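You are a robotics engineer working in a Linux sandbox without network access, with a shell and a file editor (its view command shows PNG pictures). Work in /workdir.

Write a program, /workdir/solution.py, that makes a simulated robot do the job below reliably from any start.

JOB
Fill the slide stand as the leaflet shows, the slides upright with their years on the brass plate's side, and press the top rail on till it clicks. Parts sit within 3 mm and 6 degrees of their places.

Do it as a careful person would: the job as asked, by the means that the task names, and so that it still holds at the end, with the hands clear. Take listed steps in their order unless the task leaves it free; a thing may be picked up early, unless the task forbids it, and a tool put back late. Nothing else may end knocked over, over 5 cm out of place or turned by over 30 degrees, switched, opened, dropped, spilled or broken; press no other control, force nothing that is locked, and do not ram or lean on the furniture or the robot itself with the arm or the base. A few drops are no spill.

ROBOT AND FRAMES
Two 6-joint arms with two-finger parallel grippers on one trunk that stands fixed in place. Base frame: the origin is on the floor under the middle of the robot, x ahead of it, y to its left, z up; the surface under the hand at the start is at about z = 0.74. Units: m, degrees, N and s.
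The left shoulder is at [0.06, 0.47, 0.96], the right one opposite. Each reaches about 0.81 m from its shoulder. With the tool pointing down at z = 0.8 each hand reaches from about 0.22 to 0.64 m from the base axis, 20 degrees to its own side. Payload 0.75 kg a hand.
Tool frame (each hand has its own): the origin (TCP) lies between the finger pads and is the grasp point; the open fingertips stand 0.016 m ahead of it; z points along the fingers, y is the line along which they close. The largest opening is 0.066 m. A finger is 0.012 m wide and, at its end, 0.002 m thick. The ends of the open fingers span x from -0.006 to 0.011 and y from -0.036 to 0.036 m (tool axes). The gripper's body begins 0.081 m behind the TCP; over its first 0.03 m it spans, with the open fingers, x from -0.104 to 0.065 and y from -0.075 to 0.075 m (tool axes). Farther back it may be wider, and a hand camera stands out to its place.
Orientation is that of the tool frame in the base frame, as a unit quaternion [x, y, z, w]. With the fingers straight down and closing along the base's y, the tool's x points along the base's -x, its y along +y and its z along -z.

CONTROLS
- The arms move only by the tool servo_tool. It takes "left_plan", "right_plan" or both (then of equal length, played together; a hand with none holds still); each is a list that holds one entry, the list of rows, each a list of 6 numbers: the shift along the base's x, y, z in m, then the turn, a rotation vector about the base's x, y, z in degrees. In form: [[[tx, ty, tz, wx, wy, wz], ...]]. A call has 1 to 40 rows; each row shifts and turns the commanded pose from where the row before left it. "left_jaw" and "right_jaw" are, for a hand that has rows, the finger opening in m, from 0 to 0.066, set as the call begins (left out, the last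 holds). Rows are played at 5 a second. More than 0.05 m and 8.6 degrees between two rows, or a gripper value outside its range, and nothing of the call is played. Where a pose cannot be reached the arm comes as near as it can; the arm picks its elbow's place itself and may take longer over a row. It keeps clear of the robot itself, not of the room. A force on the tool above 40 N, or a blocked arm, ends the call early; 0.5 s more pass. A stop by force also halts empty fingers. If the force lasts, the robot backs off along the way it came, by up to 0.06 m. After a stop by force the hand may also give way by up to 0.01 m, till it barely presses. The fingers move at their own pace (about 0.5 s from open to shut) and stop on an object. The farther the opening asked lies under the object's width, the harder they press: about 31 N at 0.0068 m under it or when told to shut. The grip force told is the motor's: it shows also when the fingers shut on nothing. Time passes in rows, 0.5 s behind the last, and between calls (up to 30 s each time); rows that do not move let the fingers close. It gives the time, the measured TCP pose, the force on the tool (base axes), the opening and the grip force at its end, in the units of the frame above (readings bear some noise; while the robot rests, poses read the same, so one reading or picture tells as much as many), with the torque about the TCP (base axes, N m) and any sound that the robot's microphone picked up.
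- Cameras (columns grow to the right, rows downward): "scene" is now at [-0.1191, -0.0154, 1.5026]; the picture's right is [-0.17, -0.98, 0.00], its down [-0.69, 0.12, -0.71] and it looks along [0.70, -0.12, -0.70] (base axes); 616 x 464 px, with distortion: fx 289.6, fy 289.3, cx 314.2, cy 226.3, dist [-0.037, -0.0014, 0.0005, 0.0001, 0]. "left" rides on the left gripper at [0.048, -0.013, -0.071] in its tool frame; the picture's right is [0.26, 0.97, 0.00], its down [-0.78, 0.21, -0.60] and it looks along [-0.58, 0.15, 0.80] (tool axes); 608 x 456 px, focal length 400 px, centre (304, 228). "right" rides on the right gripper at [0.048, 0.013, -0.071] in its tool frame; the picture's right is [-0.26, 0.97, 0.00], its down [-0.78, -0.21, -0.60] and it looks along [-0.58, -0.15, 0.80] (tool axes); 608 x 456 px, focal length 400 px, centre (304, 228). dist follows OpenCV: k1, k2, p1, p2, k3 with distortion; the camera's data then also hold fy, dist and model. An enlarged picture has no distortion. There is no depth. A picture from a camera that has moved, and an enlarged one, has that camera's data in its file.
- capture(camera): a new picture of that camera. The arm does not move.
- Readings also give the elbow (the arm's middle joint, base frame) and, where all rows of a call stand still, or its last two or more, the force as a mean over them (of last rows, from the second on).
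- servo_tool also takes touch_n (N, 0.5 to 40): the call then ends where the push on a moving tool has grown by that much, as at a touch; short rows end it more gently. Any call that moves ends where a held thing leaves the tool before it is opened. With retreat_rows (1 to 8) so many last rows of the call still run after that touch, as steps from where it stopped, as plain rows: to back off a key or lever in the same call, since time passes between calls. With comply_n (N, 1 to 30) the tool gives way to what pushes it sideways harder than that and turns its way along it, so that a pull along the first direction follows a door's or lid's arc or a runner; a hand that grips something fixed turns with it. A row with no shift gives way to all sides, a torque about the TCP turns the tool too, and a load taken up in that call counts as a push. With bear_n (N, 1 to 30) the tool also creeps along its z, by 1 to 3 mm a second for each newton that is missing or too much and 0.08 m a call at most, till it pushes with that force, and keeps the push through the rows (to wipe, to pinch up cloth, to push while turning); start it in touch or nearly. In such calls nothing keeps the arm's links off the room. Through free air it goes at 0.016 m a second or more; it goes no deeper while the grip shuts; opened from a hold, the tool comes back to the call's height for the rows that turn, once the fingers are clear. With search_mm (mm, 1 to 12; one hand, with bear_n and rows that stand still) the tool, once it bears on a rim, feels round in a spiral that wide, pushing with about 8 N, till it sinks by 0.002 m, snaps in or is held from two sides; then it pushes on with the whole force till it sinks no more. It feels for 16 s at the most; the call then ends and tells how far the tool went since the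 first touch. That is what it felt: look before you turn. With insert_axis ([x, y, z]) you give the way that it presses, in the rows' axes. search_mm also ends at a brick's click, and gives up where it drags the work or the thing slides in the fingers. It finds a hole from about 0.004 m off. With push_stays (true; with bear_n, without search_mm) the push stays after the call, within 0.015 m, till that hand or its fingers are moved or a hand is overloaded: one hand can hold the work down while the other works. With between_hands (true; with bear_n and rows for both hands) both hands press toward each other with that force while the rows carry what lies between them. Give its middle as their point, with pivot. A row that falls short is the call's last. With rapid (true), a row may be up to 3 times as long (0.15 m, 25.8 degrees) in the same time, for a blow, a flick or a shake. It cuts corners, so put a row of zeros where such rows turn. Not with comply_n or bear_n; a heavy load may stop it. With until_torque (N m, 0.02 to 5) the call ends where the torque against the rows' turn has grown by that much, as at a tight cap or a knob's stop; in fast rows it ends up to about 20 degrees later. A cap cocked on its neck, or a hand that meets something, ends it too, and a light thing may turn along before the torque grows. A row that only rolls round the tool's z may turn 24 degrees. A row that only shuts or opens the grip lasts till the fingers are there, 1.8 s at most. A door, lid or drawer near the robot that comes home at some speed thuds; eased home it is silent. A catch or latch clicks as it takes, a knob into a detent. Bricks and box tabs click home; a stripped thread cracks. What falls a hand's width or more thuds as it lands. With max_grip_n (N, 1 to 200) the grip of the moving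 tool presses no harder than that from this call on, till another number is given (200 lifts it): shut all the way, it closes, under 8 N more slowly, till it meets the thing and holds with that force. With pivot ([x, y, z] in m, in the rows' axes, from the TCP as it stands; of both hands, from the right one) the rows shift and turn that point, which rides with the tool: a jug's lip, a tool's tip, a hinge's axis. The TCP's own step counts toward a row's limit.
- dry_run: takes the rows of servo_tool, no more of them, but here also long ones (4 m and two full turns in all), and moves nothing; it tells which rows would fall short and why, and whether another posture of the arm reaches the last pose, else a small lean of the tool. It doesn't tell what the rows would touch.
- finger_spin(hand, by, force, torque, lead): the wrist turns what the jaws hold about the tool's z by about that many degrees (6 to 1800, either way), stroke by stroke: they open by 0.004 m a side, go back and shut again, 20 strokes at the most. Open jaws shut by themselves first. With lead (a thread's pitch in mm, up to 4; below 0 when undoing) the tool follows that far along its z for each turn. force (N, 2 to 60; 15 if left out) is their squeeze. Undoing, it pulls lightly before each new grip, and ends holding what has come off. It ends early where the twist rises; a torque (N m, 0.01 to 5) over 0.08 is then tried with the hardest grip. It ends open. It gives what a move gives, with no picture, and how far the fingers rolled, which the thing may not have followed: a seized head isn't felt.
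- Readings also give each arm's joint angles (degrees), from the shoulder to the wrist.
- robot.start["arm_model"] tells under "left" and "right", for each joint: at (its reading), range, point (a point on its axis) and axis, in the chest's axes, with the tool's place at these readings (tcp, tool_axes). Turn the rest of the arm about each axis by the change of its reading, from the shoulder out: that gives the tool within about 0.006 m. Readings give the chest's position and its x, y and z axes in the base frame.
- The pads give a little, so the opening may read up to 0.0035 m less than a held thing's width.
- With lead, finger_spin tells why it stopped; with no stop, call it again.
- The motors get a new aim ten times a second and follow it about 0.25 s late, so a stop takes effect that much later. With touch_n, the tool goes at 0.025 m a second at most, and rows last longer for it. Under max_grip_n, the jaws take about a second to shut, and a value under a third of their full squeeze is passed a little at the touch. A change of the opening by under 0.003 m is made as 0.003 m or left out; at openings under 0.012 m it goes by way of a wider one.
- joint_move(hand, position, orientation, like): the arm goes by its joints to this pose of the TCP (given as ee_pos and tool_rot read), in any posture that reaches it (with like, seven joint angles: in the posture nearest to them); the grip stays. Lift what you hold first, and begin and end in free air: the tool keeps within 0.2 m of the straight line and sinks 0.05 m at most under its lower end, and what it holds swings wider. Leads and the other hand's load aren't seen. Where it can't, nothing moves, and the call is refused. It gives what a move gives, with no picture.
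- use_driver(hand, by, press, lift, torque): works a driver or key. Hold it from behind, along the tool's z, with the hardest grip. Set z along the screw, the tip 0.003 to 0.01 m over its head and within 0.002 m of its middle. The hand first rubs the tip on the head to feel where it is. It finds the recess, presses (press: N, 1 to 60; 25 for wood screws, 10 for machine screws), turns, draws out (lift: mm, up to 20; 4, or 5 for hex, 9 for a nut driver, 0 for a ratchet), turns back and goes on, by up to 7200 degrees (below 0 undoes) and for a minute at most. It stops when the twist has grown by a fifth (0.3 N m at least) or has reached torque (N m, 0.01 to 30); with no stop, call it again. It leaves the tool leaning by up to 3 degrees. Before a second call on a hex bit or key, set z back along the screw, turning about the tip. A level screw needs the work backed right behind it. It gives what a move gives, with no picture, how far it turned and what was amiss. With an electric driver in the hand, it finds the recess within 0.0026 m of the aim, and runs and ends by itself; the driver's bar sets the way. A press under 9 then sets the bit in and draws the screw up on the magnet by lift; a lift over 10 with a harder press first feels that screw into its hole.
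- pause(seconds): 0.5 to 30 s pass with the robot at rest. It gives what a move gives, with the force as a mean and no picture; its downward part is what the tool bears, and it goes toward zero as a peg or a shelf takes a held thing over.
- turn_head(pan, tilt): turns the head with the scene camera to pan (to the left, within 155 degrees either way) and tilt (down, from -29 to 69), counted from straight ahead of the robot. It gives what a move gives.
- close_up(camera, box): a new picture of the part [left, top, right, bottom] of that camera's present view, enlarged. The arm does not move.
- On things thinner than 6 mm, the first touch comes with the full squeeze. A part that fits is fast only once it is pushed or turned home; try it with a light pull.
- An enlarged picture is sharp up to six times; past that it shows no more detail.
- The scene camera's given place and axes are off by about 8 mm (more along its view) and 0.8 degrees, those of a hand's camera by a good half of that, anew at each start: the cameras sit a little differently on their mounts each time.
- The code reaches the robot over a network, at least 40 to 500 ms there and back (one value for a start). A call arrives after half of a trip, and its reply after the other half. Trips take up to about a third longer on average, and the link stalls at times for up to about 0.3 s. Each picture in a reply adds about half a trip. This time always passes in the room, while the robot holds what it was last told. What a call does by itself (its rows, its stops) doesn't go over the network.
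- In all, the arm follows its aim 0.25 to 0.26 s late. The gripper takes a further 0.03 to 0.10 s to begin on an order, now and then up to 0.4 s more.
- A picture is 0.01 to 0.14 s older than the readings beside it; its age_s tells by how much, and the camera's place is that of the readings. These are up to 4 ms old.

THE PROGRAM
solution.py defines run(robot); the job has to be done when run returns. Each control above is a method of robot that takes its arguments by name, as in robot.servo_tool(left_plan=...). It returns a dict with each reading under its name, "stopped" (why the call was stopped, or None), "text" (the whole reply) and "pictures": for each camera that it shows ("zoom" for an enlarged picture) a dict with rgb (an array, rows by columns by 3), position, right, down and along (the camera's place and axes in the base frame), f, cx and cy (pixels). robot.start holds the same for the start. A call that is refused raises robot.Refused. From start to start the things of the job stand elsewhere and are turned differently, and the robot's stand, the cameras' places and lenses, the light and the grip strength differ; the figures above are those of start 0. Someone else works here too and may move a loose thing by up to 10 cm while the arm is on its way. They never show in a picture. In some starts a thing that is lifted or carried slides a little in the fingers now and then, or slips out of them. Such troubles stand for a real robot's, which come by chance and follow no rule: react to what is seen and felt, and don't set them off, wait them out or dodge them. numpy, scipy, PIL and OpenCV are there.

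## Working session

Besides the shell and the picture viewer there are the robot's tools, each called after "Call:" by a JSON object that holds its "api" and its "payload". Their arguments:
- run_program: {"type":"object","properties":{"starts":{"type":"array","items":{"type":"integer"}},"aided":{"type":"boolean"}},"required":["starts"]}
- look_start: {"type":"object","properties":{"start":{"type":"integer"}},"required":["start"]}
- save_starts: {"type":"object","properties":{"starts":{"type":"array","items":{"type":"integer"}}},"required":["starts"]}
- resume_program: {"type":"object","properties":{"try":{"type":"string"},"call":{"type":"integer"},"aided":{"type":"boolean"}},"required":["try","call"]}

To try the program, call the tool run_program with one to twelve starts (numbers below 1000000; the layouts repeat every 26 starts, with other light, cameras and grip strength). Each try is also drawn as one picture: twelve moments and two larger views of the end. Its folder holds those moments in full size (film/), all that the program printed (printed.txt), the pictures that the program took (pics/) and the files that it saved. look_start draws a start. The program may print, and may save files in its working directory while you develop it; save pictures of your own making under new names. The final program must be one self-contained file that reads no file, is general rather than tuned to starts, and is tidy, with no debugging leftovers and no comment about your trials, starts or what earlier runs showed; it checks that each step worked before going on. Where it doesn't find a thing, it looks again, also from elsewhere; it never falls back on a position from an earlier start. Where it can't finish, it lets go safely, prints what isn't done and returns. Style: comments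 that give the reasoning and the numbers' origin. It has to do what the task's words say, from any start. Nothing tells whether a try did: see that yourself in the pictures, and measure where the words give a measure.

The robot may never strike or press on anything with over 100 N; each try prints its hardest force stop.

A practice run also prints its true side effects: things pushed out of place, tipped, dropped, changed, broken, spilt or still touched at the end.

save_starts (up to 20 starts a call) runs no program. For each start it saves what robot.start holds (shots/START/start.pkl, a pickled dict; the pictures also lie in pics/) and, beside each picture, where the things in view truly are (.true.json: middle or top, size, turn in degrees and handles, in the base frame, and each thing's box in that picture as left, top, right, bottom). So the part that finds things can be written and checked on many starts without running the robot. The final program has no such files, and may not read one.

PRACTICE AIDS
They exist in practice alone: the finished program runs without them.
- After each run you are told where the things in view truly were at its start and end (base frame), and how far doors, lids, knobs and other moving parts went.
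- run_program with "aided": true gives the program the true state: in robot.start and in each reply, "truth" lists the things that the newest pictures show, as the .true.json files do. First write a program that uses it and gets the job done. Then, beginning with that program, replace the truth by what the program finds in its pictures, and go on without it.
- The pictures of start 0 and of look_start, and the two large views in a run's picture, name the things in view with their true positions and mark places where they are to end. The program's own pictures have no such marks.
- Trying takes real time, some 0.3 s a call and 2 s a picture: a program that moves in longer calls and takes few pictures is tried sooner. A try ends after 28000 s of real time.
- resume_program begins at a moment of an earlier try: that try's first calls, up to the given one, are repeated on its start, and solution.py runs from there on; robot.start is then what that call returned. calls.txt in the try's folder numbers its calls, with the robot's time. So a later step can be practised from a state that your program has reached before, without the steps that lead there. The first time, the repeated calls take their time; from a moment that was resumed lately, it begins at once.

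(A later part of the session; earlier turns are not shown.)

```bash
cd /workdir; cat src/c_arm.py src/d_plan.py
```

```text
# --------------------------------------------------------------------------------------
# The arms
# --------------------------------------------------------------------------------------
SHOULDER = {"left": np.array([0.06, 0.47, 0.96]), "right": np.array([0.06, -0.47, 0.96])}
UPPER_ARM, FOREARM, HAND = 0.3058, 0.3, 0.2     # from the arm model in robot.start
UPPER_ARM_BEND = 11.2                           # degrees; the elbow stands ahead of the upper arm
STRETCH = 0.6                                   # shoulder to wrist, with the arm all but straight
# The joints' ranges; the wrist stays 15 degrees bent, as it would flip over when straight.
LIMITS = np.array([[-170, -90, 0, -100, 15, -175], [170, 70, 160, 100, 126, 175]])
STIFFNESS = np.array([150, 280, 250, 50, 150, 10])      # N m per radian, from pushes against a stop
OPEN = 0.066
CLEAR = 0.965       # TCP height at which a hanging slide passes the posts (0.872) with 4 cm to spare


class Trouble(Exception):
    """A step did not work out; the text says how."""


class Dropped(Trouble):
    def __init__(self, thing):
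        super().__init__(f"the {thing.name} slipped out of the fingers")
        self.thing = thing


def posture(side, T):
    """Shoulder-to-wrist distance and the six joint angles (elbow up) for tool poses."""
    wrist = T[..., :3, 3] - HAND * T[..., :3, 2] - SHOULDER[side]
    stretch, (x, y, z) = norm(wrist, axis=-1), np.moveaxis(wrist, -1, 0)
    waist, slope = np.arctan2(y, x), np.arctan2(np.hypot(x, y), z)
    upper, fore = (np.arccos(np.clip((a * a + stretch ** 2 - b * b) / (2 * a * stretch), -1, 1))
                   for a, b in ((UPPER_ARM, FOREARM), (FOREARM, UPPER_ARM)))
    shoulder, pitch = slope - upper - np.radians(UPPER_ARM_BEND), slope + fore
    along = np.stack([np.cos(waist) * np.sin(pitch), np.sin(waist) * np.sin(pitch), np.cos(pitch)], -1)
    across = np.stack([-np.sin(waist), np.cos(waist), 0 * waist], -1)
    M = np.stack([np.cross(across, along), across, along], -2) @ T[..., :3, :3]     # tool in forearm axes
    return stretch, np.degrees([waist, shoulder, pitch - shoulder, np.arctan2(M[..., 1, 2], M[..., 0, 2]),
                                np.arccos(np.clip(M[..., 2, 2], -1, 1)), np.arctan2(M[..., 2, 1], -M[..., 2, 0])])


def tool_pose(side, q):
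    """The tool pose for six joint angles."""
    return (shift(*SHOULDER[side]) @ turn("z", q[0]) @ turn("y", q[1] + UPPER_ARM_BEND) @ shift(z=UPPER_ARM)
            @ turn("y", q[2] - UPPER_ARM_BEND) @ shift(z=FOREARM)
            @ turn("z", q[3]) @ turn("y", q[4]) @ turn("z", q[5]) @ shift(z=HAND))


def slack(side, T):
    """How far (m) a pose is inside the arm's range; a degree counts as 3 mm. The straighter the
    wrist, the farther its two rolling joints must go to turn the tool by a degree."""
    stretch, q = posture(side, T)
    degrees = np.minimum(q.T - LIMITS[0], LIMITS[1] - q.T).T
    degrees[[3, 5]] *= np.sin(np.radians(q[4]))
    return np.minimum(STRETCH - stretch, 0.003 * degrees.min(0))


def joints(side, T):
    """The joint angles for T, or for a pose near it that is within the arm's range."""
    wrist = T[:3, 3] - HAND * T[:3, 2] - SHOULDER[side]
    excess = max(1 - np.sqrt((STRETCH - 0.008) ** 2 - wrist[2] ** 2) / norm(wrist[:2]), 0)
    return np.clip(posture(side, shift(*-excess * wrist[:2]) @ T)[1], LIMITS[0] + 2, LIMITS[1] - 2)


def route(side, A, B, step, degrees=7.5):
    """Poses along the straight way from A to B; the wrist rolls the way round that is open."""
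    axis = np.cross(A[:3, 2], B[:3, 2])
    tilt = axis * np.arctan2(norm(axis), A[:3, 2] @ B[:3, 2]) / max(norm(axis), 1e-9)
    roll = yaw_of(inv(nudge(A, np.r_[0, 0, 0, tilt])) @ B)
    roll += 360 * round((posture(side, B)[1][5] - posture(side, A)[1][5] - roll) / 360)
    d = np.r_[B[:3, 3] - A[:3, 3], tilt]
    n = int(np.ceil(max(norm(d[:3]) / step, np.hypot(np.degrees(norm(tilt)), roll) / degrees, 0.1)))
    return [nudge(A, d * s) @ turn("z", roll * s) for s in np.arange(1, n + 1) / n]


def at_height(T, z):
    return shift(z=z - T[2, 3]) @ T


def swing(side, A, B):
    """Poses from A to B by even steps of the joints, which unlike the straight way never leave
    the arm's range. None is lower than both ends."""
    a, b, d = joints(side, A), joints(side, B), gap(B, A)
    n = int(max(norm(d[:3]) / 0.038, np.degrees(norm(d[3:])) / 7.5, np.abs(b - a).max() / 8)) + 1
    poses = [tool_pose(side, q) for q in np.linspace(a, b, n + 1)[1:]]
    return [at_height(T, max(T[2, 3], min(A[2, 3], B[2, 3]))) for T in poses]


class Link:
    """The robot and its newest readings."""

    def __init__(self, robot):
        self.robot, self.now, self.clicks = robot, robot.start, 0

    def call(self, control, **arguments):
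        reply = getattr(self.robot, control)(**arguments)
        if "left_ee_pos" in reply:
            self.now = reply
        self.clicks += bool(re.search("heard:.*(snap|click)", reply["text"]))
        return reply


class Arm:
    """One arm. Three poses of its tool are kept apart: the commanded one, the one the motors
    read (joint friction lies between the two), and the true one, which only the camera shows.
    All targets given to the methods are true poses."""

    def __init__(self, link, side):
        self.link, self.side = link, side
        self.sense = np.zeros(6)                            # which way each joint last moved
        self.resume()
        self.errors = []                                    # (reading, true pose less reading)
        self.load = self.held = self.span = None            # what it carries, its pose in the hand, its width
        self.source = None                                  # where the hand took it
        picture = link.now["pictures"][side]
        self.mount = inv(self.read) @ camera_pose(picture)
        self.cast = colour_cast(picture["rgb"])
        self.home = pose(DOWN, (0.28, 0.44 * np.sign(SHOULDER[side][1]), 1.06))

    def reading(self, name):
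        return self.link.now[f"{self.side}_{name}"]

    @property
    def read(self):
        return pose(Rotation.from_quat(self.reading("tool_rot")).as_matrix(), self.reading("ee_pos"))

    def error(self, T):
        """True pose less reading near T, from the looks taken so far: near and recent ones
        count most. Unseen errors are taken to be zero."""
        total, weights = np.zeros(6), 1e-5
        for age, (where, error) in enumerate(reversed(self.errors)):
            d = gap(T, nudge(where, error))
            weight = 0.7 ** min(age, 6) / (0.03 + norm(d[:3]) / 0.05 + norm(d[3:]) / 0.4) ** 3
            total, weights = total + weight * error, weights + weight
        return total / weights

    @property
    def true(self):
        if self.errors and np.array_equal(self.errors[-1][0], self.read):
            return nudge(*self.errors[-1])
        return nudge(self.read, self.error(nudge(self.read, self.error(self.read))))

    def learn(self, true):
        self.errors = [e for e in self.errors if not np.array_equal(e[0], self.read)]
        self.errors.append((self.read, gap(true, self.read)))

    def to_reading(self, T):
        return nudge(T, -self.error(T))

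    def slack(self, T):
        """As slack(), for true poses that lie close together."""
        error = self.error(np.reshape(T, (-1, 4, 4))[0])
        read = np.array(T)
        read[..., :3, :3] = Rotation.from_rotvec(-error[3:]).as_matrix() @ read[..., :3, :3]
        read[..., :3, 3] -= error[:3]
        return slack(self.side, read)

    def lead(self, q):
        """The command at which the joints come to rest at q. Each stops short on the side it
        came from; the shoulder's friction and sag grow with the arm's reach. (Degrees, measured
        by stepping the joints to and fro.)"""
        reach = UPPER_ARM * np.sin(np.radians(q[1] + UPPER_ARM_BEND)) + FOREARM * np.sin(np.radians(q[1] + q[2]))
        friction = np.array([0.1, 0.15 + 1.35 * reach, 0.45, 0.18, 0.25, 0.1])
        return tool_pose(self.side, q + friction * self.sense + [0, 1.3 - 3.7 * reach, 0.15, 0, -0.9, 0])

    def play(self, readings, jaw=None, touching=False, **options):
        """Leads the tool through these poses, as they are to be read; without any it holds still.
        A stop that was not asked for is trouble."""
        rows, q = [], posture(self.side, self.aim)[1]
        for k, T in enumerate(readings):
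            before, q = q, joints(self.side, T)
            self.sense = np.clip(self.sense + (q - before) / 0.1, -1, 1)
            # A first row takes up the friction, so that all joints set off together.
            for command in [self.lead(before)] * (k == 0) + [self.lead(q)]:
                d = gap(command, self.command)
                n = int(max(norm(d[:3]) / 0.049, np.degrees(norm(d[3:])) / 8.5)) + 1
                rows += [[*(d[:3] / n).tolist(), *np.degrees(d[3:] / n).tolist()]] * n
                self.command = command
        if jaw is not None:
            options[self.side + "_jaw"] = float(jaw)
        rows = rows or [[0.0] * 6] * 3
        for first in range(0, len(rows), 40):
            reply = self.link.call("servo_tool", **{self.side + "_plan": [rows[first:first + 40]]}, **options)
            if self.load and self.reading("width") < self.span - 0.003:
                lost, self.load = self.load, None
                self.resume()
                raise Dropped(lost)
            if reply["stopped"]:
                self.resume()
                if "touch_n" in options:
                    return reply
                raise Trouble(f"the {self.side} arm was stopped: {reply['stopped']}")
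            if "out of reach" in reply["text"]:     # the robot has then cut the command short
                self.resume()
                if norm(gap(self.read, tool_pose(self.side, q)) / spread(25, 10)) > 1:
                    raise Trouble(f"the {self.side} arm fell short of its aim")
                return reply
        if touching:
            self.aim = readings[-1] if readings else self.aim
        elif readings:      # a third of each miss is noise, which must not be chased
            self.aim = self.read
            self.command = nudge(self.command, 0.7 * gap(self.lead(posture(self.side, self.aim)[1]), self.command))
        return reply

    def resume(self):
        """Takes the command to be where the tool stands."""
        self.aim = self.read
        self.command = self.lead(posture(self.side, self.aim)[1])

    def grip(self, jaw, **options):
        self.play([], jaw, **options)
        return self.reading("width")

    def carry_off(self, thing):
        self.load, self.held, self.span = thing, inv(self.true) @ thing.T, self.reading("width")
        self.source = self.true

    def bringing(self, target):
        """The tool pose that brings the load to the target. A tilt of about a degree is left as it
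        is: the wrist's backlash would swallow the turn and shift the tool instead."""
        load = self.true @ self.held
        d = gap(target, load)
        d[3:5] *= norm(d[3:5]) > np.radians(1.1)
        return nudge(load, d) @ inv(self.held)

    def glide(self, *targets, step=0.035, **options):
        poses = [self.aim]
        for T in targets:
            poses += route(self.side, poses[-1], self.to_reading(T), step)
        return self.play(poses[1:], **options)

    def move_by(self, x=0.0, y=0.0, z=0.0, step=0.01, **options):
        return self.play(route(self.side, self.aim, shift(x, y, z) @ self.aim, step), **options)

    def travel(self, *targets, **options):
        """Up to the clear height, across by way of the targets, and down to the last."""
        targets = [self.to_reading(T) for T in targets]
        above = [at_height(T, max(T[2, 3], CLEAR)) for T in (self.aim, *targets)]
        across = [T for A, B in zip(above, above[1:]) for T in swing(self.side, A, B)]
        self.play(route(self.side, self.aim, above[0], 0.035) + across
                  + route(self.side, above[-1], targets[-1], 0.035), **options)

    def relax(self):
        """Brings the command to where the tool stands, so that it neither pushes nor pulls."""
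        self.aim, self.sense = self.read, np.zeros(6)
        self.play([self.aim], touching=True)

    def give(self):
        """The joints are springs: so far must the command be moved for the tool to lift with 1 N
        and to do nothing else. (A command that is merely higher also pulls sideways.)"""
        q = posture(self.side, self.read)[1]
        J = np.array([gap(tool_pose(self.side, q + e), self.read) for e in 0.1 * np.eye(6)]).T / np.radians(0.1)
        return J @ (J[2] / STIFFNESS)

    def press(self, is_done):
        """Pushes straight down, harder and harder till is_done(), and lets up again."""
        start, give, trim = self.read, self.give(), np.zeros(6)
        for force in range(4, 37, 3):
            if is_done() or self.reading("force")[2] > 33:      # the robot stops at 40 N
                break
            self.play(route(self.side, self.aim, nudge(start, trim - force * give), 0.004), touching=True)
            trim[:2] -= gap(self.read, start)[:2]
            trace("press", force, gap(self.read, start), self.reading("force"))
        self.play(route(self.side, self.aim, at_height(start, self.read[2, 3]), 0.008), touching=True)
        return is_done()

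    def park(self):
        if norm(self.read[:3, 3] - self.home[:3, 3]) > 0.04:
            try:
                self.travel(self.home)
            except Trouble:
                if self.read[2, 3] > CLEAR - 0.03:      # in free air the robot may find its own way
                    self.link.call("joint_move", hand=self.side, position=self.home[:3, 3].tolist(),
                                   orientation=Rotation.from_matrix(DOWN).as_quat().tolist())
                    self.resume()
                raise

    def settle(self, target, within=0.001, **options):
        """Moves slowly to the target, and again while the reading is off it."""
        wanted = self.to_reading(target)
        for _ in range(3):
            self.play(route(self.side, self.aim, wanted, 0.012), **options)
            miss = gap(wanted, self.read)
            if norm(miss[:2]) < within and abs(miss[2]) < 2 * within:
                break
        return miss

    def feel_table(self):
        """Lowers the hand in small steps till a fingertip meets the table, which tells its true
        height. Friction alone can leave the hand behind or raise the force, but not both."""
        forces = []
        for _ in range(13):
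            self.move_by(z=-0.004, step=0.004, touching=True)
            forces.append(self.reading("force")[2])
            behind = self.read[2, 3] - self.aim[2, 3]
            if behind > 0.004 and forces[-1] > forces[0] + 4 or behind > 0.011:
                tips = np.vstack([carry(self.true, part.corners) for part in finger_parts(self.reading("width"))])
                trace("felt", float(1e3 * (tips[:, 2].min() - TABLE)))
                return self.learn(shift(z=TABLE - tips[:, 2].min()) @ self.true)
        raise Trouble("the table is not felt")

    def fingers(self, tool):
        return Thing("fingers", finger_parts(self.reading("width")), tool)

    def look(self):
        picture = self.link.call("capture", camera=self.side)["pictures"][self.side]
        view = View(picture, self.cast, self.true @ self.mount)
        view.hide(self.fingers(self.true))
        return view

    def find_mount(self):
        """The camera sits up to 12 mm off its given place; the fingers' outline shows where."""
        view = self.look()
        view.T, view.free[:] = self.mount, 1
        fingers, sigma = [self.fingers(np.eye(4))], spread([4, 4, 7], 0.25)
        fits = [fit_wide(view, fingers, [], self.mount, sigma)]
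        fits += [Fit([view], fingers, [], self.mount, sigma, [0, 0, z, 0, 0, 0]).refine((30, 20, 10, 6, 3, 2))
                 for z in (-0.012, 0, 0.012)]
        fit = max(fits, key=lambda f: f.score)
        if fit.good(0.7):
            self.mount = inv(fit.motion) @ self.mount
        return fit.good(0.7)

    def locate(self, view, things, others=(), mm=7.0, degrees=3.0):
        """Fits the things in the hand camera's view and learns from that where the hand truly
        is. Returns the fit, or None if the things are not where they should be."""
        tool, bar = self.true, things[0].parts is RAIL
        # A plain bar looks much the same when rolled about its length, so that turn is held fixed.
        frame, free = pose(things[0].T[:3, :3], tool[:3, 3]), np.r_[1, 1, 1, 0.1 if bar else 1, 1, 1]
        fit = fit_either(view, things, others, frame, free * spread(mm, degrees), free * spread(7, 3))
        if bar:
            fit = slid_along(fit, things[0].T)
        trace("locate", view, fit)
        if not fit.good():
            return None
        self.learn(inv(fit.motion) @ tool)
        view.T = self.true @ self.mount
        return fit


# --------------------------------------------------------------------------------------
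# Grips (the tool's pose in the frame of the thing), and ways across the table
# --------------------------------------------------------------------------------------
STAND_BULK = [(0.12, 0.045, BASE_TOP), (0.1, 0.011, POST_TOP + RAIL_TOP - RAIL_SKIRT)]
RAIL_BULK = [(0.1, 0.011, RAIL_TOP)]
HOLDER_BULK = [(0.072, 0.06, 0.018), (0.064, 0.037, 0.008 + SIDE)]
# The underside of the gripper's body, as the task gives it.
BODY = np.array([(x, y, -0.081) for x in np.linspace(-0.104, 0.065, 7) for y in np.linspace(-0.075, 0.075, 7)])
# The free table top: its front edge is at x = 0.19, and the leaflet stands behind x = 0.75.
ROOM = np.array([[0.2, -0.52], [0.74, 0.52]])


def slide_grip(tilt):
    """A slide is taken by its side edges, with the camera on the year's side: from there it
    sees both the slide and the posts. The grip is 29 mm deep, which leaves 21 mm to go into the
    grooves. Tilting towards the camera's side adds reach."""
    return shift(z=0.002) @ turn("x", tilt) @ turn("z", 90) @ pose(DOWN) @ shift(-0.003, 0, -0.011)


def top_grip(x, z, spin, tilt, roll=0):
    """A grip from above with the pads' middle at (x, 0, z). At spin 0 and 180 the jaws close
    across the thing; tilt turns about the line of closing, roll turns that line out of level."""
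    return (shift(x, 0, z) @ turn("x", roll) @ turn("z", spin) @ pose(DOWN) @ turn("y", tilt)
            @ shift(-0.003, 0, -0.011))


def top_grips(xs, z, spins, tilts, rolls=(0,)):
    """Grips with their drawbacks: upright ones near the middle guide a thing best."""
    return [(top_grip(x, z + abs(roll) / 3000, spin, tilt, roll), abs(x) / 0.03 + abs(tilt) / 25 + abs(roll) / 4)
            for x, spin, tilt, roll in itertools.product(xs, spins, tilts, rolls)]


TILTS = (0, -15, 15, -30, 30, -45, 45)
POST_GRIPS = top_grips(PITCH * np.array([-1.5, -0.5, 0.5, 1.5]), POST_TOP - 0.022, (0, 180), TILTS)
BARE_POST_GRIPS = top_grips(PITCH * np.array([-1.5, -0.5, 0.5, 1.5]), POST_TOP - 0.022, (0, 90, 180, 270), TILTS)
RAIL_GRIPS = top_grips((0, -0.04, 0.04, -0.08, 0.08), 0.012, (0, 180), TILTS, (0, -16, 16))
CAPPING_GRIPS = top_grips((0, -0.015, 0.015), 0.009, (0, 180), (0, -10, 10, -20, 20, -30, 30))
CAPPED_GRIPS = [(CAP @ G, cost) for G, cost in top_grips((0, -0.04, 0.04, -0.085, 0.085), 0.009, (0, 180), TILTS)]


def clearance(T, points, things):
    """How far points of the tool keep from things, for tool poses T."""
    points, least = points @ np.swapaxes(T[..., :3, :3], -1, -2) + T[..., None, :3, 3], np.inf
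    for thing in things:
        local = carry(inv(thing.T), points)
        local[..., :2] = np.abs(local[..., :2])
        for box in thing.bulk:
            least = np.minimum(least, (local - box).max(-1).min(-1))
    return least


def body_clearance(T, things):
    """How far the gripper's body keeps from the table and from things."""
    return np.minimum((T[..., 2, :3] @ BODY.T).min(-1) + T[..., 2, 3] - TABLE, clearance(T, BODY, things))


def hand_clearance(T, other):
    """The gap between two hands, each taken as a ball round its fingers and one round its body."""
    balls = (((0, 0, -0.02, 1), 0.045), ((-0.02, 0, -0.11, 1), 0.115))
    return np.min([norm(T @ a - other @ b, axis=-1) - r - s for a, r in balls for b, s in balls], axis=0)


def finger_clearance(T, opening, things):
    corners = np.array([part.corners for part in finger_parts(opening)])
    points = [corners[:, :4] + s * (corners[:, 4:] - corners[:, :4]) for s in np.linspace(0, 1, 6)]
    return clearance(T, np.reshape(points, (-1, 3)), things)


class Floor:
    """All the ways in which one thing can lie on the table, in steps of 15 mm and 7.5 degrees,
    and the cheapest way to slide it to each of them."""

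    def __init__(self, thing, obstacles, grips, arms):
        self.x, self.y = (p + 0.015 * np.arange(*np.round((ends - p) / 0.015)) for p, ends in zip(thing.T[:2, 3], ROOM.T))
        self.yaw = yaw_of(thing.T) + 7.5 * np.arange(48)
        self.places = np.stack(np.meshgrid(self.x, self.y, self.yaw, indexing="ij"), -1)
        room = self.room(thing, obstacles)
        in_reach = False
        for wrist in np.unique(np.round([carry(G, [0, 0, -HAND]) for G, _ in grips], 2), axis=0):
            x, y, z = self.where(wrist)
            for sx, sy, sz in (SHOULDER[arm.side] for arm in arms):
                in_reach = in_reach | ((x - sx) ** 2 + (y - sy) ** 2 < 0.585 ** 2 - (z - sz) ** 2)
        index = np.arange(room.size).reshape(room.shape)
        start = index[np.abs(self.x - thing.T[0, 3]).argmin(), np.abs(self.y - thing.T[1, 3]).argmin(), 0]
        passable = (room > 0.001) & in_reach | (index == start)
        passable[[0, -1]] = passable[:, [0, -1]] = False
        # A step costs its length, times a toll that grows steeply near other things.
        toll, edges = 1 + (0.02 / (room.ravel() + 0.001)) ** 2, []
        for step in list(itertools.product((-1, 0, 1), repeat=3))[:13]:
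            both = passable & np.roll(passable, step, (0, 1, 2))
            a, b = index[both], np.roll(index, step, (0, 1, 2))[both]
            edges.append((norm(np.multiply(step, [0.015, 0.015, 0.011])) * (toll[a] + toll[b]) / 2, a, b))
        cost, a, b = map(np.concatenate, zip(*edges))
        graph = coo_matrix((cost, (a, b)), shape=(index.size,) * 2)
        self.cost, self.previous = dijkstra(graph, False, start, return_predecessors=True)

    def where(self, point):
        """x, y and z of a point of the thing, as arrays that broadcast over all places."""
        x, y, z = (on_table(0, 0, self.yaw)[:, :3] @ [*point, 1]).T
        return self.x[:, None, None] + x, self.y[:, None] + y, z

    def room(self, thing, obstacles, pixel=0.002):
        """Per place, the gap between the thing's rim and the obstacles or the table's rim."""
        free = np.zeros(((ROOM[1] - ROOM[0]) / pixel).astype(int)[::-1], np.uint8)
        free[1:-1, 1:-1] = 1
        for other in obstacles:
            corners = carry(other.T, np.array([(1, 1, 0), (1, -1, 0), (-1, -1, 0), (-1, 1, 0)]) * other.bulk[0])
            cv2.fillConvexPoly(free, ((corners[:, :2] - ROOM[0]) / pixel).round().astype(np.int32), 0)
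        distance = cv2.distanceTransform(free, cv2.DIST_L2, 5).T * pixel
        (a, b, _), room = thing.bulk[0], np.inf
        for x, y in itertools.product(np.linspace(-a, a, 17), np.linspace(-b, b, 2 + int(b / 0.009))):
            if abs(x) == a or abs(y) == b:
                cells = zip(self.where((x, y, 0)), ROOM[0], distance.shape)
                room = np.minimum(room, distance[tuple(((p - low) / pixel).round().astype(int).clip(0, n - 1) for p, low, n in cells)])
        return room

    def way(self, penalty):
        """The poses on the way to the place where cost and penalty are least, or None. The
        penalty is a function of poses; the cheapest places are asked first."""
        places = self.places.reshape(-1, 3)
        order = np.argsort(self.cost)[:np.isfinite(self.cost).sum()]
        least, nodes = np.inf, None
        for first in range(0, len(order), 1500):
            batch = order[first:first + 1500]
            if self.cost[batch[0]] < least:
                total = self.cost[batch] + penalty(on_table(*places[batch].T))
                if total.min() < least:
                    least, nodes = total.min(), [batch[total.argmin()]]
        if nodes is None:
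            return None
        while self.previous[nodes[-1]] >= 0:
            nodes.append(self.previous[nodes[-1]])
        places = places[nodes[::-1]]
        places[:, 2] = np.degrees(np.unwrap(np.radians(places[:, 2])))
        places[1:-1] = uniform_filter1d(places, 3, axis=0)[1:-1]
        return on_table(*places.T)
```

```bash
cd /workdir; cat src/e_scene.py
```

```text
# --------------------------------------------------------------------------------------
# Finding the things on the table
# --------------------------------------------------------------------------------------
FIELD = np.array([[0.1, -0.62], [0.9, 0.62]])   # the part of the table's plane that is searched
CELL = 0.004


def lattice(xs, ys, zs):
    return np.array(list(itertools.product(xs, ys, zs)), float)


def rim(x, y, z):
    """Points round a rectangle with half sizes x and y, 2 cm apart."""
    xs, ys = (np.linspace(-a, a, 2 + int(a / 0.01)) for a in (x, y))
    return np.vstack([lattice(xs, (-y, y), [z]), lattice((-x, x), ys, [z])])


# What is expected at points of each thing: (kind of surface, weight, points).
PATTERN = {
    "stand": [("dark wood", 1, rim(0.11, 0.035, 0.02)), ("wood", -0.5, rim(0.138, 0.063, 0.012)),
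              ("black", 0.7, lattice(PITCH * np.array([-1.5, -0.5, 0.5, 1.5]), [0], (0.05, 0.085, 0.12)))],
    "holder": [("bright", 1, rim(0.066, 0.054, 0.014)), ("light wood", 0.7, rim(0.04, 0.012, 0.016)),
               ("wood", -0.8, rim(0.086, 0.074, 0.012))],
    "rail": [("black", 1.2, lattice(np.linspace(-0.094, 0.094, 17), (-0.003, 0.003), [0.012])),
             ("bare", 0.6, rim(0.116, 0.026, 0.012))],
}


def surfaces(view):
    """Per kind of surface, how much each pixel looks like it (0 to 1). The table is the
    brightest thing on it, so closing the picture's dark spots leaves the light that falls there."""
    span = int(0.17 * view.f)
    shade = cv2.morphologyEx(view.light, cv2.MORPH_CLOSE, np.ones((span, span))) - view.light
    red, blue = np.moveaxis(view.hue, 2, 0)
    wood = np.clip((red - blue - 0.1) / 0.25, 0, 1) * (blue < 0.05)
    reddish = np.clip((red + 0.4 * blue - 0.12) / 0.12, 0, 1)
    black = np.clip((shade - 0.35) / 0.5, 0, 1) * np.clip((0.35 - norm(view.hue, axis=2)) / 0.15, 0, 1)
    vivid = np.clip((norm(view.hue, axis=2) - 0.15) / 0.15, 0, 1)
    return {"wood": wood, "dark wood": wood * reddish, "light wood": wood * (1 - reddish), "black": black,
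            "bright": vivid * (1 - 0.6 * wood * reddish),
            "bare": np.clip((0.6 - shade) / 0.3, 0, 1) * (1 - wood)}


def likely_places(view, pattern, count, margin=40):
    """The poses on the table at which a pattern matches best, no two within 11 cm."""
    kinds, (xs, ys) = surfaces(view), (np.arange(*ends, CELL) for ends in FIELD.T)
    layers = []
    for kind, weight, points in pattern:
        for z in np.unique(points[:, 2]):
            pixels = view.project(np.stack(np.meshgrid(xs, ys, TABLE + z, indexing="ij"), -1)[:, :, 0])
            plan = view.at(kinds[kind].astype(np.float32), pixels) * view.shows(pixels) * weight / len(points)
            layers.append((np.pad(plan, margin), points[points[:, 2] == z]))
    yaws = np.arange(0, 180, 4)
    match = np.zeros((len(yaws), len(xs), len(ys)), np.float32)
    for total, yaw in zip(match, yaws):
        for plan, points in layers:
            for i, j in (carry(turn("z", yaw), points)[:, :2] / CELL).round().astype(int) + margin:
                total += plan[i:i + len(xs), j:j + len(ys)]
    match[:, (xs < 0.22) | (xs > 0.8)] = -9
    places = []
    for _ in range(count):
        k, i, j = np.unravel_index(match.argmax(), match.shape)
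        places.append(on_table(xs[i], ys[j], yaws[k]))
        match[:, np.hypot(xs[:, None] - xs[i], ys - ys[j]) < 0.11] = -9
    return places


def fit_on_table(view, model, T, tilt):
    """The best fit of a model near pose T, seen by a camera that may be tilted by that much.
    The pattern tells a holder's turn only roughly, and does not tell the two ends apart."""
    yaws = (0, 90, 25, 115, 65, 155) if model[0].parts is HOLDER else (0, 180, 15, 165, -15, 195)
    fits = []
    for yaw in yaws:
        things = [Thing(t.name, t.parts, T @ turn("z", yaw) @ t.T) for t in model]
        fits.append(fit_wide(view, things, [], T, spread([12, 12, 14], [tilt, tilt, 7]), 24))
        if fits[-1].good(0.78, 100):
            break
    return max(fits, key=lambda fit: fit.score)


def levelling(eye, poses):
    """The head camera's pose is off by about 8 mm and 0.8 degrees. Things that it sees at these
    poses lie on the table: this motion (a turn about the camera, and a lift) puts them there."""
    points = np.vstack([carry(T, lattice((-0.08, 0.08), (-0.04, 0.04), [0])) for T in poses])
    a, b, _ = np.linalg.lstsq(np.c_[points[:, :2], np.ones(len(points))], points[:, 2], rcond=None)[0]
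    motion = shift(*eye) @ nudge(np.eye(4), np.array([0, 0, 0, -b, a, 0])) @ shift(*-eye)
    return shift(z=TABLE - carry(motion, points)[:, 2].mean()) @ motion


def grounded(eye, T):
    """Pose T moved along the line of sight, which a picture tells least well, onto the table."""
    return flattened(shift(*(T[:3, 3] - eye) * (TABLE - T[2, 3]) / (T[2, 3] - eye[2])) @ T)


def sample(view, image, thing, points, others=()):
    """The image's values at those of a thing's points that nothing hides."""
    points = carry(thing.T, points)
    rays, pixels = points - view.T[:3, 3], view.project(points)
    shown = view.shows(pixels) & (first_hit(view, [thing, *others], rays)[0] > 1 - 0.002 / norm(rays, axis=1))
    return view.at(image, pixels)[shown]


def frame_points(side):
    """Points on a slide's frame: its top edge, and a 6 mm band round the face on that side."""
    along = np.linspace(-0.022, 0.022, 9)
    return np.vstack([lattice(along, [0], [SIDE / 2]), lattice((-0.022, 0.022), [0.0015 * side], along),
                      lattice(along, [0.0015 * side], (-0.022, 0.023))])


def colour_match(view, T, colour, others):
    """The share of the visible frame of a slide at T that has this colour (nan if it is hidden)."""
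    side = np.sign(carry(inv(T), view.T[:3, 3])[1])
    hues = sample(view, view.hue, Thing(colour, SLIDE[colour], T), frame_points(side), others)
    nearest = np.argmin([norm(hues - np.float32(h), axis=1) for h in (HUE[colour], *HUE.values(), *WOOD_HUES)], axis=0)
    return np.mean(nearest == 0) if len(hues) > 5 else np.nan


def plate_side(view, stand, others):
    """+1 if the brass plate is on the stand's -y side as it should be, -1 if it is on the other,
    0 if this view cannot tell. The plate is 80 mm long and less red than the wood beside it."""
    eye = carry(inv(stand.T), view.T[:3, 3])
    side = np.sign(eye[1])
    face = lattice(np.linspace(-0.033, 0.033, 23), [0.0448 * side], (0.008, 0.011, 0.014))
    beside = np.vstack([face * [0.7, 1, 1] + [x, 0, 0] for x in (-0.075, 0.075)])
    brass, wood = (sample(view, view.hue[..., 0], stand, points, others) for points in (face, beside))
    pixels_high = 0.012 * view.f * (abs(eye[1]) - 0.0448) / norm(eye) ** 2
    if pixels_high < 5 or min(len(brass), len(wood)) < 30:
        return 0
    contrast = np.median(wood) - np.median(brass)
    trace("plate", side, float(pixels_high), float(contrast))
    return -side if contrast > 0.08 else side if contrast < 0.04 else 0


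def year_contrast(view, slide):
    """How much the brightness varies on the band of a slide where the year should stand."""
    light = sample(view, view.light, slide, lattice(np.linspace(-0.012, 0.012, 40), [-0.0015], (0.0165, 0.018, 0.0195)))
    return np.ptp(np.percentile(light, (10, 90))) if len(light) > 60 else np.nan


class Lookout:
    """A camera that overlooks the table from where it now is: the head's, or that of an arm."""

    def __init__(self, link, arm=None):
        self.link, self.arm, self.camera = link, arm, arm.side if arm else "scene"
        picture = link.call("capture", camera=self.camera)["pictures"][self.camera]
        self.cast = arm.cast if arm else None
        self.full = View(picture, np.zeros(3))
        self.level = arm.true @ arm.mount @ inv(self.full.T) if arm else None   # stated pose to true pose

    def zoom(self, points):
        """An enlarged view that holds the points."""
        pixels, size = self.full.project(points), self.full.size
        half = np.clip(np.max(np.ptp(pixels, axis=0) / size), 1 / 6, 1) * size / 2
        middle = np.clip((pixels.min(0) + pixels.max(0)) / 2, half, size - half)
        box = np.r_[middle - half, middle + half].round().astype(int).tolist()
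        picture = self.link.call("close_up", camera=self.camera, box=box)["pictures"]["zoom"]
        if self.cast is None:
            self.cast = colour_cast(picture["rgb"])
        view = View(picture, self.cast)
        if self.arm:
            view.hide(self.arm.fingers(inv(self.level) @ self.arm.true), 10)
        return view

    def search(self, models, found):
        """Enters (pose, enlarged view) into `found`, under its index, for each missing model that
        is in sight. The likeliest places in an overview are enlarged until the model fits."""
        overview, seen = self.zoom(lattice(*ROOM.T, [TABLE])), {}
        for i, model in enumerate(models):
            corners = np.vstack([carry(t.T, part.corners) for t in model for part in t.parts])
            twins = [T for j, (T, _) in {**found, **seen}.items() if models[j] is model]
            for T in [] if i in found else likely_places(overview, PATTERN[model[0].name], 3 + len(twins)):
                if all(norm(gap(T, twin)[:2]) > 0.09 for twin in twins):
                    view = self.zoom(np.vstack([carry(shift(*d) @ T, corners) for d in lattice(*[(-0.025, 0.025)] * 2, [0])]))
                    fit = fit_on_table(view, model, T, 3 if self.arm else 0.9)
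                    trace("survey", view, fit)
                    if fit.good(0.6, 80):
                        seen[i] = fit.motion @ fit.things[0].T, view
                        break
        eye, broad = overview.T[:3, 3], [T for i, (T, _) in seen.items() if models[i][0].parts is not RAIL]
        if self.level is None:
            self.level = levelling(eye, broad) if broad else np.eye(4)
        for i, (T, view) in seen.items():
            found[i] = grounded(carry(self.level, eye), self.level @ T), view
            view.T = found[i][0] @ inv(T) @ view.T
```

```bash
cd /workdir; sed -n 1,330p src/f_job.py
```

```text
# --------------------------------------------------------------------------------------
# The job
# --------------------------------------------------------------------------------------
# The leaflet, seen from the brass plate: 1972 (red), 1974 (yellow) and 1975 (blue) from left to
# right below, then 1979 (green), 1981 (white) and 1984 (purple) above them.
SLOT = {c: shift(PITCH * (i % 3 - 1), 0, BASE_TOP + SIDE * (i // 3 + 0.5)) for i, c in enumerate(COLOURS)}
MOUTH = {c: at_height(SLOT[c], POST_TOP + SIDE / 2) for c in COLOURS}     # about to enter its grooves
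SLIDE_TILTS = (0, 10, 20, 30, 38)
NARROW = 0.042      # an opening for taking a post or the rail where there is little room
HALF_TURN = turn("z", 180)


def back_off(T, distance):
    """Tool pose T drawn back between straight up and along the fingers."""
    way = UP - T[:3, 2]
    return shift(*distance * way / norm(way)) @ T


def same_way(T, before):
    """T or T turned end for end, whichever is nearer to the pose before."""
    return T @ HALF_TURN if before is not None and T[:3, 0] @ before[:3, 0] < 0 else T


class Job:
    def __init__(self, robot):
        self.link = Link(robot)
        self.arms = [Arm(self.link, side) for side in SHOULDER]
        self.head = None
        self.stand = Thing("stand", STAND, None, STAND_BULK)
        self.rail = Thing("rail", RAIL, None, RAIL_BULK)
        self.holders = []
        self.slides = {c: Thing(c, SLIDE[c], None) for c in COLOURS}
        self.seat = {}          # colour: holder
        self.placed = []        # colours in the stand
        self.origin = None      # where the stand was before it was first slid
        self.plate_found = self.capped = False
        self.in_doubt = True    # whether things may have moved since the last survey

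    # ---- what stands where -------------------------------------------------------------

    def group(self, thing):
        """A thing with all that sits in it."""
        if thing is self.stand:
            return [thing] + [self.slides[c] for c in self.placed] + [self.rail] * self.capped
        return [thing] + [self.slides[c] for c in self.seat if self.seat[c] is thing]

    def relocate(self, thing, T):
        for member in self.group(thing)[1:]:
            member.T = T @ inv(thing.T) @ member.T
        thing.T = T

    def carrier(self, thing):
        """The arm that has the thing in its hand, if any."""
        return next((arm for arm in self.arms if arm.load is thing), None)

    @property
    def rail_lies(self):
        return not self.capped and not self.carrier(self.rail)

    def obstacles(self, *but):
        return [t for t in [self.stand, *self.holders] + [self.rail] * self.rail_lies if t not in but]

    def around(self, *but):
        """All that may be in a picture besides these things and what sits in them."""
        carried = [arm for arm in self.arms if arm.load]
        for arm in carried:
            arm.load.T = arm.true @ arm.held
        return [member for t in self.obstacles(*but) for member in self.group(t)] + [arm.load for arm in carried]

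    def other(self, arm):
        return self.arms[1 - self.arms.index(arm)]

    def lookouts(self):
        """The head; then, for what it cannot see, each free hand from three places."""
        yield self.head
        for arm in [arm for arm in self.arms if arm.load is None]:
            side = np.sign(SHOULDER[arm.side][1])
            for x, y, inward in ((0.25, 0.44, 10), (0.45, 0.4, 75), (0.25, 0.16, 0)):
                arm.travel(shift(x, side * y, 1.06) @ turn("z", -side * inward) @ pose(DOWN), jaw=OPEN)
                yield Lookout(self.link, arm)
            arm.park()

    def find(self, models):
        """The poses of the models (things in the frame of the first) and a view of each."""
        found = {}
        for lookout in self.lookouts():
            lookout.search(models, found)
            if len(found) == len(models):
                return zip(*[found[i] for i in range(len(models))])
        raise Trouble(f"the {next(m for i, m in enumerate(models) if i not in found)[0].name} is nowhere to be seen")

    def survey(self):
        """Finds everything on the table afresh, with the hands out of the picture."""
        for arm in sorted(self.arms, key=lambda a: a.load is not None):
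            arm.park()
        if self.head is None:
            for arm in self.arms:
                arm.find_mount()
            self.link.call("turn_head", pan=0, tilt=50)
            self.head = Lookout(self.link)
        stand, holder, rail = ([Thing(*kind, np.eye(4))] for kind in (("stand", STAND), ("holder", HOLDER), ("rail", RAIL)))
        stand += [Thing(c, SLIDE[c], SLOT[c]) for c in self.placed] + [Thing("rail", RAIL, CAP)] * self.capped
        poses, views = self.find([stand, holder, holder] + [rail] * self.rail_lies)
        self.relocate(self.stand, same_way(poses[0], self.stand.T))
        if self.rail_lies:
            self.rail.T = poses[3]
        if self.holders:
            distances = [[norm(gap(holder.T, T)[:2]) for T in poses[1:3]] for holder in self.holders]
            for holder, i in zip(self.holders, linear_sum_assignment(distances)[1]):
                self.relocate(holder, same_way(poses[1 + i], holder.T))
        else:
            self.find_slides(poses[1:3], views[1:3])
        if not self.plate_found:
            self.find_plate(views[0])
        trace("surveyed", self)

    def find_slides(self, poses, views):
        """Which way round the two holders lie, and which slide stands in which seat."""
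        holders, matches = [], []
        for T, view in zip(poses, views):
            holder, ways = Thing("holder", HOLDER, T, HOLDER_BULK), (T, T @ HALF_TURN)
            match = np.nan_to_num([[[colour_match(view, way @ seat, c, [holder, self.stand]) for c in COLOURS]
                                    for seat in SEATS] for way in ways], nan=0.5)
            best = match.max(2).sum(1).argmax()
            holder.T = ways[best]
            holders.append(holder)
            matches += list(match[best])
        seats, colours = linear_sum_assignment(matches, maximize=True)
        if np.sort(np.array(matches)[seats, colours])[1] < 0.5:     # one may be hidden; it is the one left over
            raise Trouble("the six slides are not all seen in their holders")
        self.holders = holders
        for seat, colour in zip(seats, np.array(COLOURS)[colours]):
            self.seat[colour] = holders[seat // 3]
            self.slides[colour].T = holders[seat // 3].T @ SEATS[seat % 3]

    def find_plate(self, view):
        """Turns the stand's model so that its plate lies where the real one does. If the head
        sees neither long side well, the hands look."""
        side = plate_side(view, self.stand, self.around(self.stand))
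        for arm in sorted(self.arms, key=lambda a: norm(SHOULDER[a.side] - self.stand.T[:3, 3])):
            if side == 0:
                eye = SHOULDER[arm.side] + [0.2, 0, 0]
                face = np.sign(carry(inv(self.stand.T), eye)[1])
                azimuths = yaw_of(self.stand.T) + face * np.array([90, 65, 115, 45, 135])
                arm.travel(self.vantage(arm, carry(self.stand.T, [0, 0, 0.04]), azimuths, [0.33], (15, 25, 35)))
                side = plate_side(self.sight(arm, self.stand), self.stand, self.around(self.stand))
        if side == 0:
            raise Trouble("the brass plate is not seen")
        if side < 0:
            self.stand.T = self.stand.T @ HALF_TURN
        self.plate_found = True

    def sight(self, arm, thing, mm=7.0, degrees=3.0, view=None):
        """One picture that tells the arm where it is relative to the thing."""
        view = view or arm.look()
        things, others = self.group(thing), self.around(thing)
        fit = arm.locate(view, things, others, mm, degrees)
        if fit and thing is self.stand and not fit.good(0.85):
            # Had it been pushed along by one post's pitch, most of the outline would still fit.
            for x in (-PITCH, PITCH):
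                moved = [Thing(t.name, t.parts, thing.T @ shift(x) @ inv(thing.T) @ t.T) for t in things]
                if Fit([view], moved, others, thing.T, spread([2, 0.5, 0.5], 0.3)).refine((3, 2)).support > fit.support + 10:
                    raise Trouble("the stand is not where it was")
        if not fit:
            raise Trouble(f"the {thing.name} is not where it was")
        return view

    def vantages(self, arm, point, azimuths, distances, tilts):
        """Per azimuth, a tool pose that shows the point between the open fingers, and the room that
        the arm has there (up to 1 cm). The first distance and tilt with most room are taken."""
        poses = np.array([shift(*point) @ turn("z", azimuth + 90) @ turn("x", tilt) @ turn("z", 90) @ pose(DOWN)
                          @ shift(*-distance * arm.mount[:3, 2] - arm.mount[:3, 3])
                          for azimuth, distance, tilt in itertools.product(azimuths, distances, tilts)])
        room = np.min([arm.slack(poses), body_clearance(poses, self.obstacles()) - 0.02,
                       hand_clearance(poses, self.other(arm).true) - 0.02], axis=0).clip(max=0.01)
        index = np.arange(len(poses)).reshape(len(azimuths), -1)
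        best = index[:, 0] + room[index].argmax(1)
        return poses[best], room[best]

    def vantage(self, *arguments):
        poses, room = self.vantages(*arguments)
        return poses[room.argmax()]

    # ---- taking hold, and sliding things over the table --------------------------------

    def approach(self, arm, thing, target):
        """Comes to just above the target, with a look from afar and one from there."""
        self.other(arm).park()
        arm.travel(back_off(target, 0.075), jaw=OPEN)
        self.sight(arm, thing)
        arm.settle(back_off(target, 0.034), 0.003)
        return self.sight(arm, thing, 3, 1.5)

    def seize(self, arm, thing, G, width):
        """Takes the stand or the rail from above, with the jaws as wide open as there is room for."""
        target, others = thing.T @ G, self.obstacles(thing)
        self.approach(arm, thing, target)
        if thing is self.rail:      # one plain bar does not show well how far away it is
            opening = next((w for w in (OPEN, 0.054) if finger_clearance(target, w, others) > 0.008), NARROW)
            arm.settle(shift(z=0.022) @ target, 0.002, jaw=opening)
            arm.feel_table()
            arm.glide(target, step=0.005)
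        else:
            arm.settle(target, 0.002, jaw=NARROW)
        if abs(arm.grip(0) - width) > 0.004:
            raise Trouble(f"the grip on the {thing.name} failed")

    def let_go(self, arm):
        arm.load = None
        arm.grip(np.clip(arm.reading("width") + 0.012, 0.045, OPEN))
        arm.glide(back_off(arm.true, 0.055), step=0.015)

    def shove(self, thing, grips, width, penalty, is_done):
        """Slides a thing over the table, with as many fresh grips as the arms' reach calls for,
        to where the penalty is least."""
        for _ in range(8):
            if is_done(thing.T):
                return
            arms, others = [arm for arm in self.arms if arm.load is None], self.obstacles(thing)
            path = Floor(thing, others, grips, arms).way(penalty)
            if path is None or len(path) < 2:
                break
            if thing is self.stand:
                # It may twist in the jaws; after under a quarter turn it is still plain which end is which.
                path = path[np.cumprod(np.abs(wrap(yaw_of(path) - yaw_of(thing.T))) < 80) > 0]
            best = (0, None, None, 0)
            for arm, (G, drawback) in itertools.product(arms, grips):
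                T = path @ G
                room = np.minimum(arm.slack(T) - 0.006, body_clearance(T, others) - 0.015)
                steps = int(np.cumprod(room > 0).sum())
                if (steps > 1 and arm.slack(back_off(T[0], 0.034)) > 0.006 and body_clearance(T[0], [thing]) > 0.015
                        and finger_clearance(T[0], NARROW, others) > 0.002):
                    merit = (steps + 6 * (steps == len(path))) / (1 + 0.25 * drawback) + 100 * min(room[:steps].min(), 0.02)
                    best = max(best, (merit, arm, G, steps), key=lambda b: b[0])
            _, arm, G, steps = best
            if arm is None:
                break
            trace("shove", thing, arm, G, path, steps)
            self.seize(arm, thing, G, width)
            self.drag(arm, thing, path[:steps], G)
            self.survey()
        if not is_done(thing.T):
            raise Trouble(f"the {thing.name} cannot be slid to where it is needed")

    def drag(self, arm, thing, path, G):
        if thing is self.stand and self.origin is None:
            self.origin = thing.T
        # The hand takes most of the weight (the stand's is 7 N), or friction would twist the
        # thing out of the jaws, but it leaves no height to fall.
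        error, lift = gap(arm.true, arm.read), (5 if thing is self.stand else 2) * arm.give()[2]
        tools = [nudge(shift(z=lift) @ T @ G, -error) for T in path]
        poses = [arm.aim]
        for T in tools + [shift(z=-lift) @ tools[-1]]:
            poses += route(arm.side, poses[-1], T, 0.013, 4.5)
        try:
            arm.play(poses[1:], touching=True)
        finally:
            self.relocate(thing, flattened(nudge(arm.read, error) @ inv(G)))
        trace("dragged", thing.T[:2, 3].round(3), round(yaw_of(thing.T)))
        arm.relax()
        self.let_go(arm)

    # ---- the work place ----------------------------------------------------------------

    def slide_options(self, colour, stand):
        """(arm, grip, spare reach) for each way to bring a slide to the stand at poses `stand`."""
        options, slide = [], self.slides[colour]
        entering = stand @ shift(z=0.02) @ MOUTH[colour]
        arm = self.carrier(slide)
        if arm:
            return [(arm, inv(arm.held), arm.slack(entering @ inv(arm.held)))]
        still = Thing("stand", STAND, on_table(0, 0, 0), STAND_BULK)
        for arm, G in itertools.product(self.arms, map(slide_grip, SLIDE_TILTS)):
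            taking = slide.T @ G
            spare = arm.slack(np.array([taking, shift(z=0.025) @ taking])).min() + 0.015
            if spare > 0.015:
                spare = np.minimum(spare, arm.slack(entering @ G))
                options.append((arm, G, np.minimum(spare, body_clearance(still.T @ inv(stand) @ taking, [still]))))
        return options

    def cap_reach(self, arm, G, stand):
        """The spare reach for putting the rail, held by grip G, on the stand: one way round and
        the other. A hand that leans away from its shoulder leaves the other no room to watch."""
        T = np.array([[shift(z=z) @ stand @ CAP @ way @ G for way in (np.eye(4), HALF_TURN)] for z in (0.035, 0)])
        return np.minimum(arm.slack(T), 0.04 - 0.1 * T[..., 1, 2] * np.sign(SHOULDER[arm.side][1])).min(0)

    def ease(self, stand, names):
        """The spare reach for the most awkward of these parts, with the stand at poses `stand`."""
        def spares(name):
            if name in self.slides:
                return [option[2] for option in self.slide_options(name, stand)]
            arm = self.carrier(self.rail)
            grips = [(arm, inv(arm.held))] if arm else [(a, top_grip(0, 0.009, 0, 0)) for a in self.arms]
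            return [self.cap_reach(a, G, stand).max(0) for a, G in grips]

        return np.min([np.max([np.full(stand.shape[:-2], -1.0)] + spares(name), axis=0) for name in names], axis=0)

    def bring_stand(self, name):
        """The two shoulders are 0.94 m apart, so the stand has to be close before the robot for
        both hands to reach into it. It is slid there, and the rail out of its way first."""
        def penalty(P):
            cost = np.full(len(P), np.inf)
            near = (P[:, 0, 3] < 0.46) & (np.abs(P[:, 1, 3]) < 0.2)
            if near.any():
                cost[near] = 40 * np.maximum(0.035 - self.ease(P[near], to_do), 0)
            return cost

        in_hand = any(arm.load for arm in self.arms)
        to_do = [name] if in_hand else [c for c in COLOURS if c not in self.placed] + ["rail"]
        if self.ease(self.stand.T, [name]) > 0.008 and (self.placed or in_hand or self.ease(self.stand.T, to_do) > 0.02):
            return
        grips = POST_GRIPS if self.placed else BARE_POST_GRIPS
        path = Floor(self.stand, self.holders, grips, [arm for arm in self.arms if arm.load is None]).way(penalty)
        if path is None:
            raise Trouble("there is no room to bring the stand within reach")
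        if self.rail_lies:
            self.ready_rail(path)
        self.shove(self.stand, grips, 0.0125, penalty, lambda T: self.ease(T, to_do) > 0.02)

    # ---- slides ------------------------------------------------------------------------

    def fetch_slide(self, colour):
        slide, holder = self.slides[colour], self.seat[colour]
        options = self.slide_options(colour, self.stand.T)
        if not options:
            raise Trouble(f"the {colour} slide is out of reach")
        # Of the ways with reach to spare, the one nearest to 20 degrees of tilt gives the best view.
        arm, G, spare = max(options, key=lambda o: min(o[2], 0.035) - abs(lean_of(o[1]) - 160) / 5000)
```

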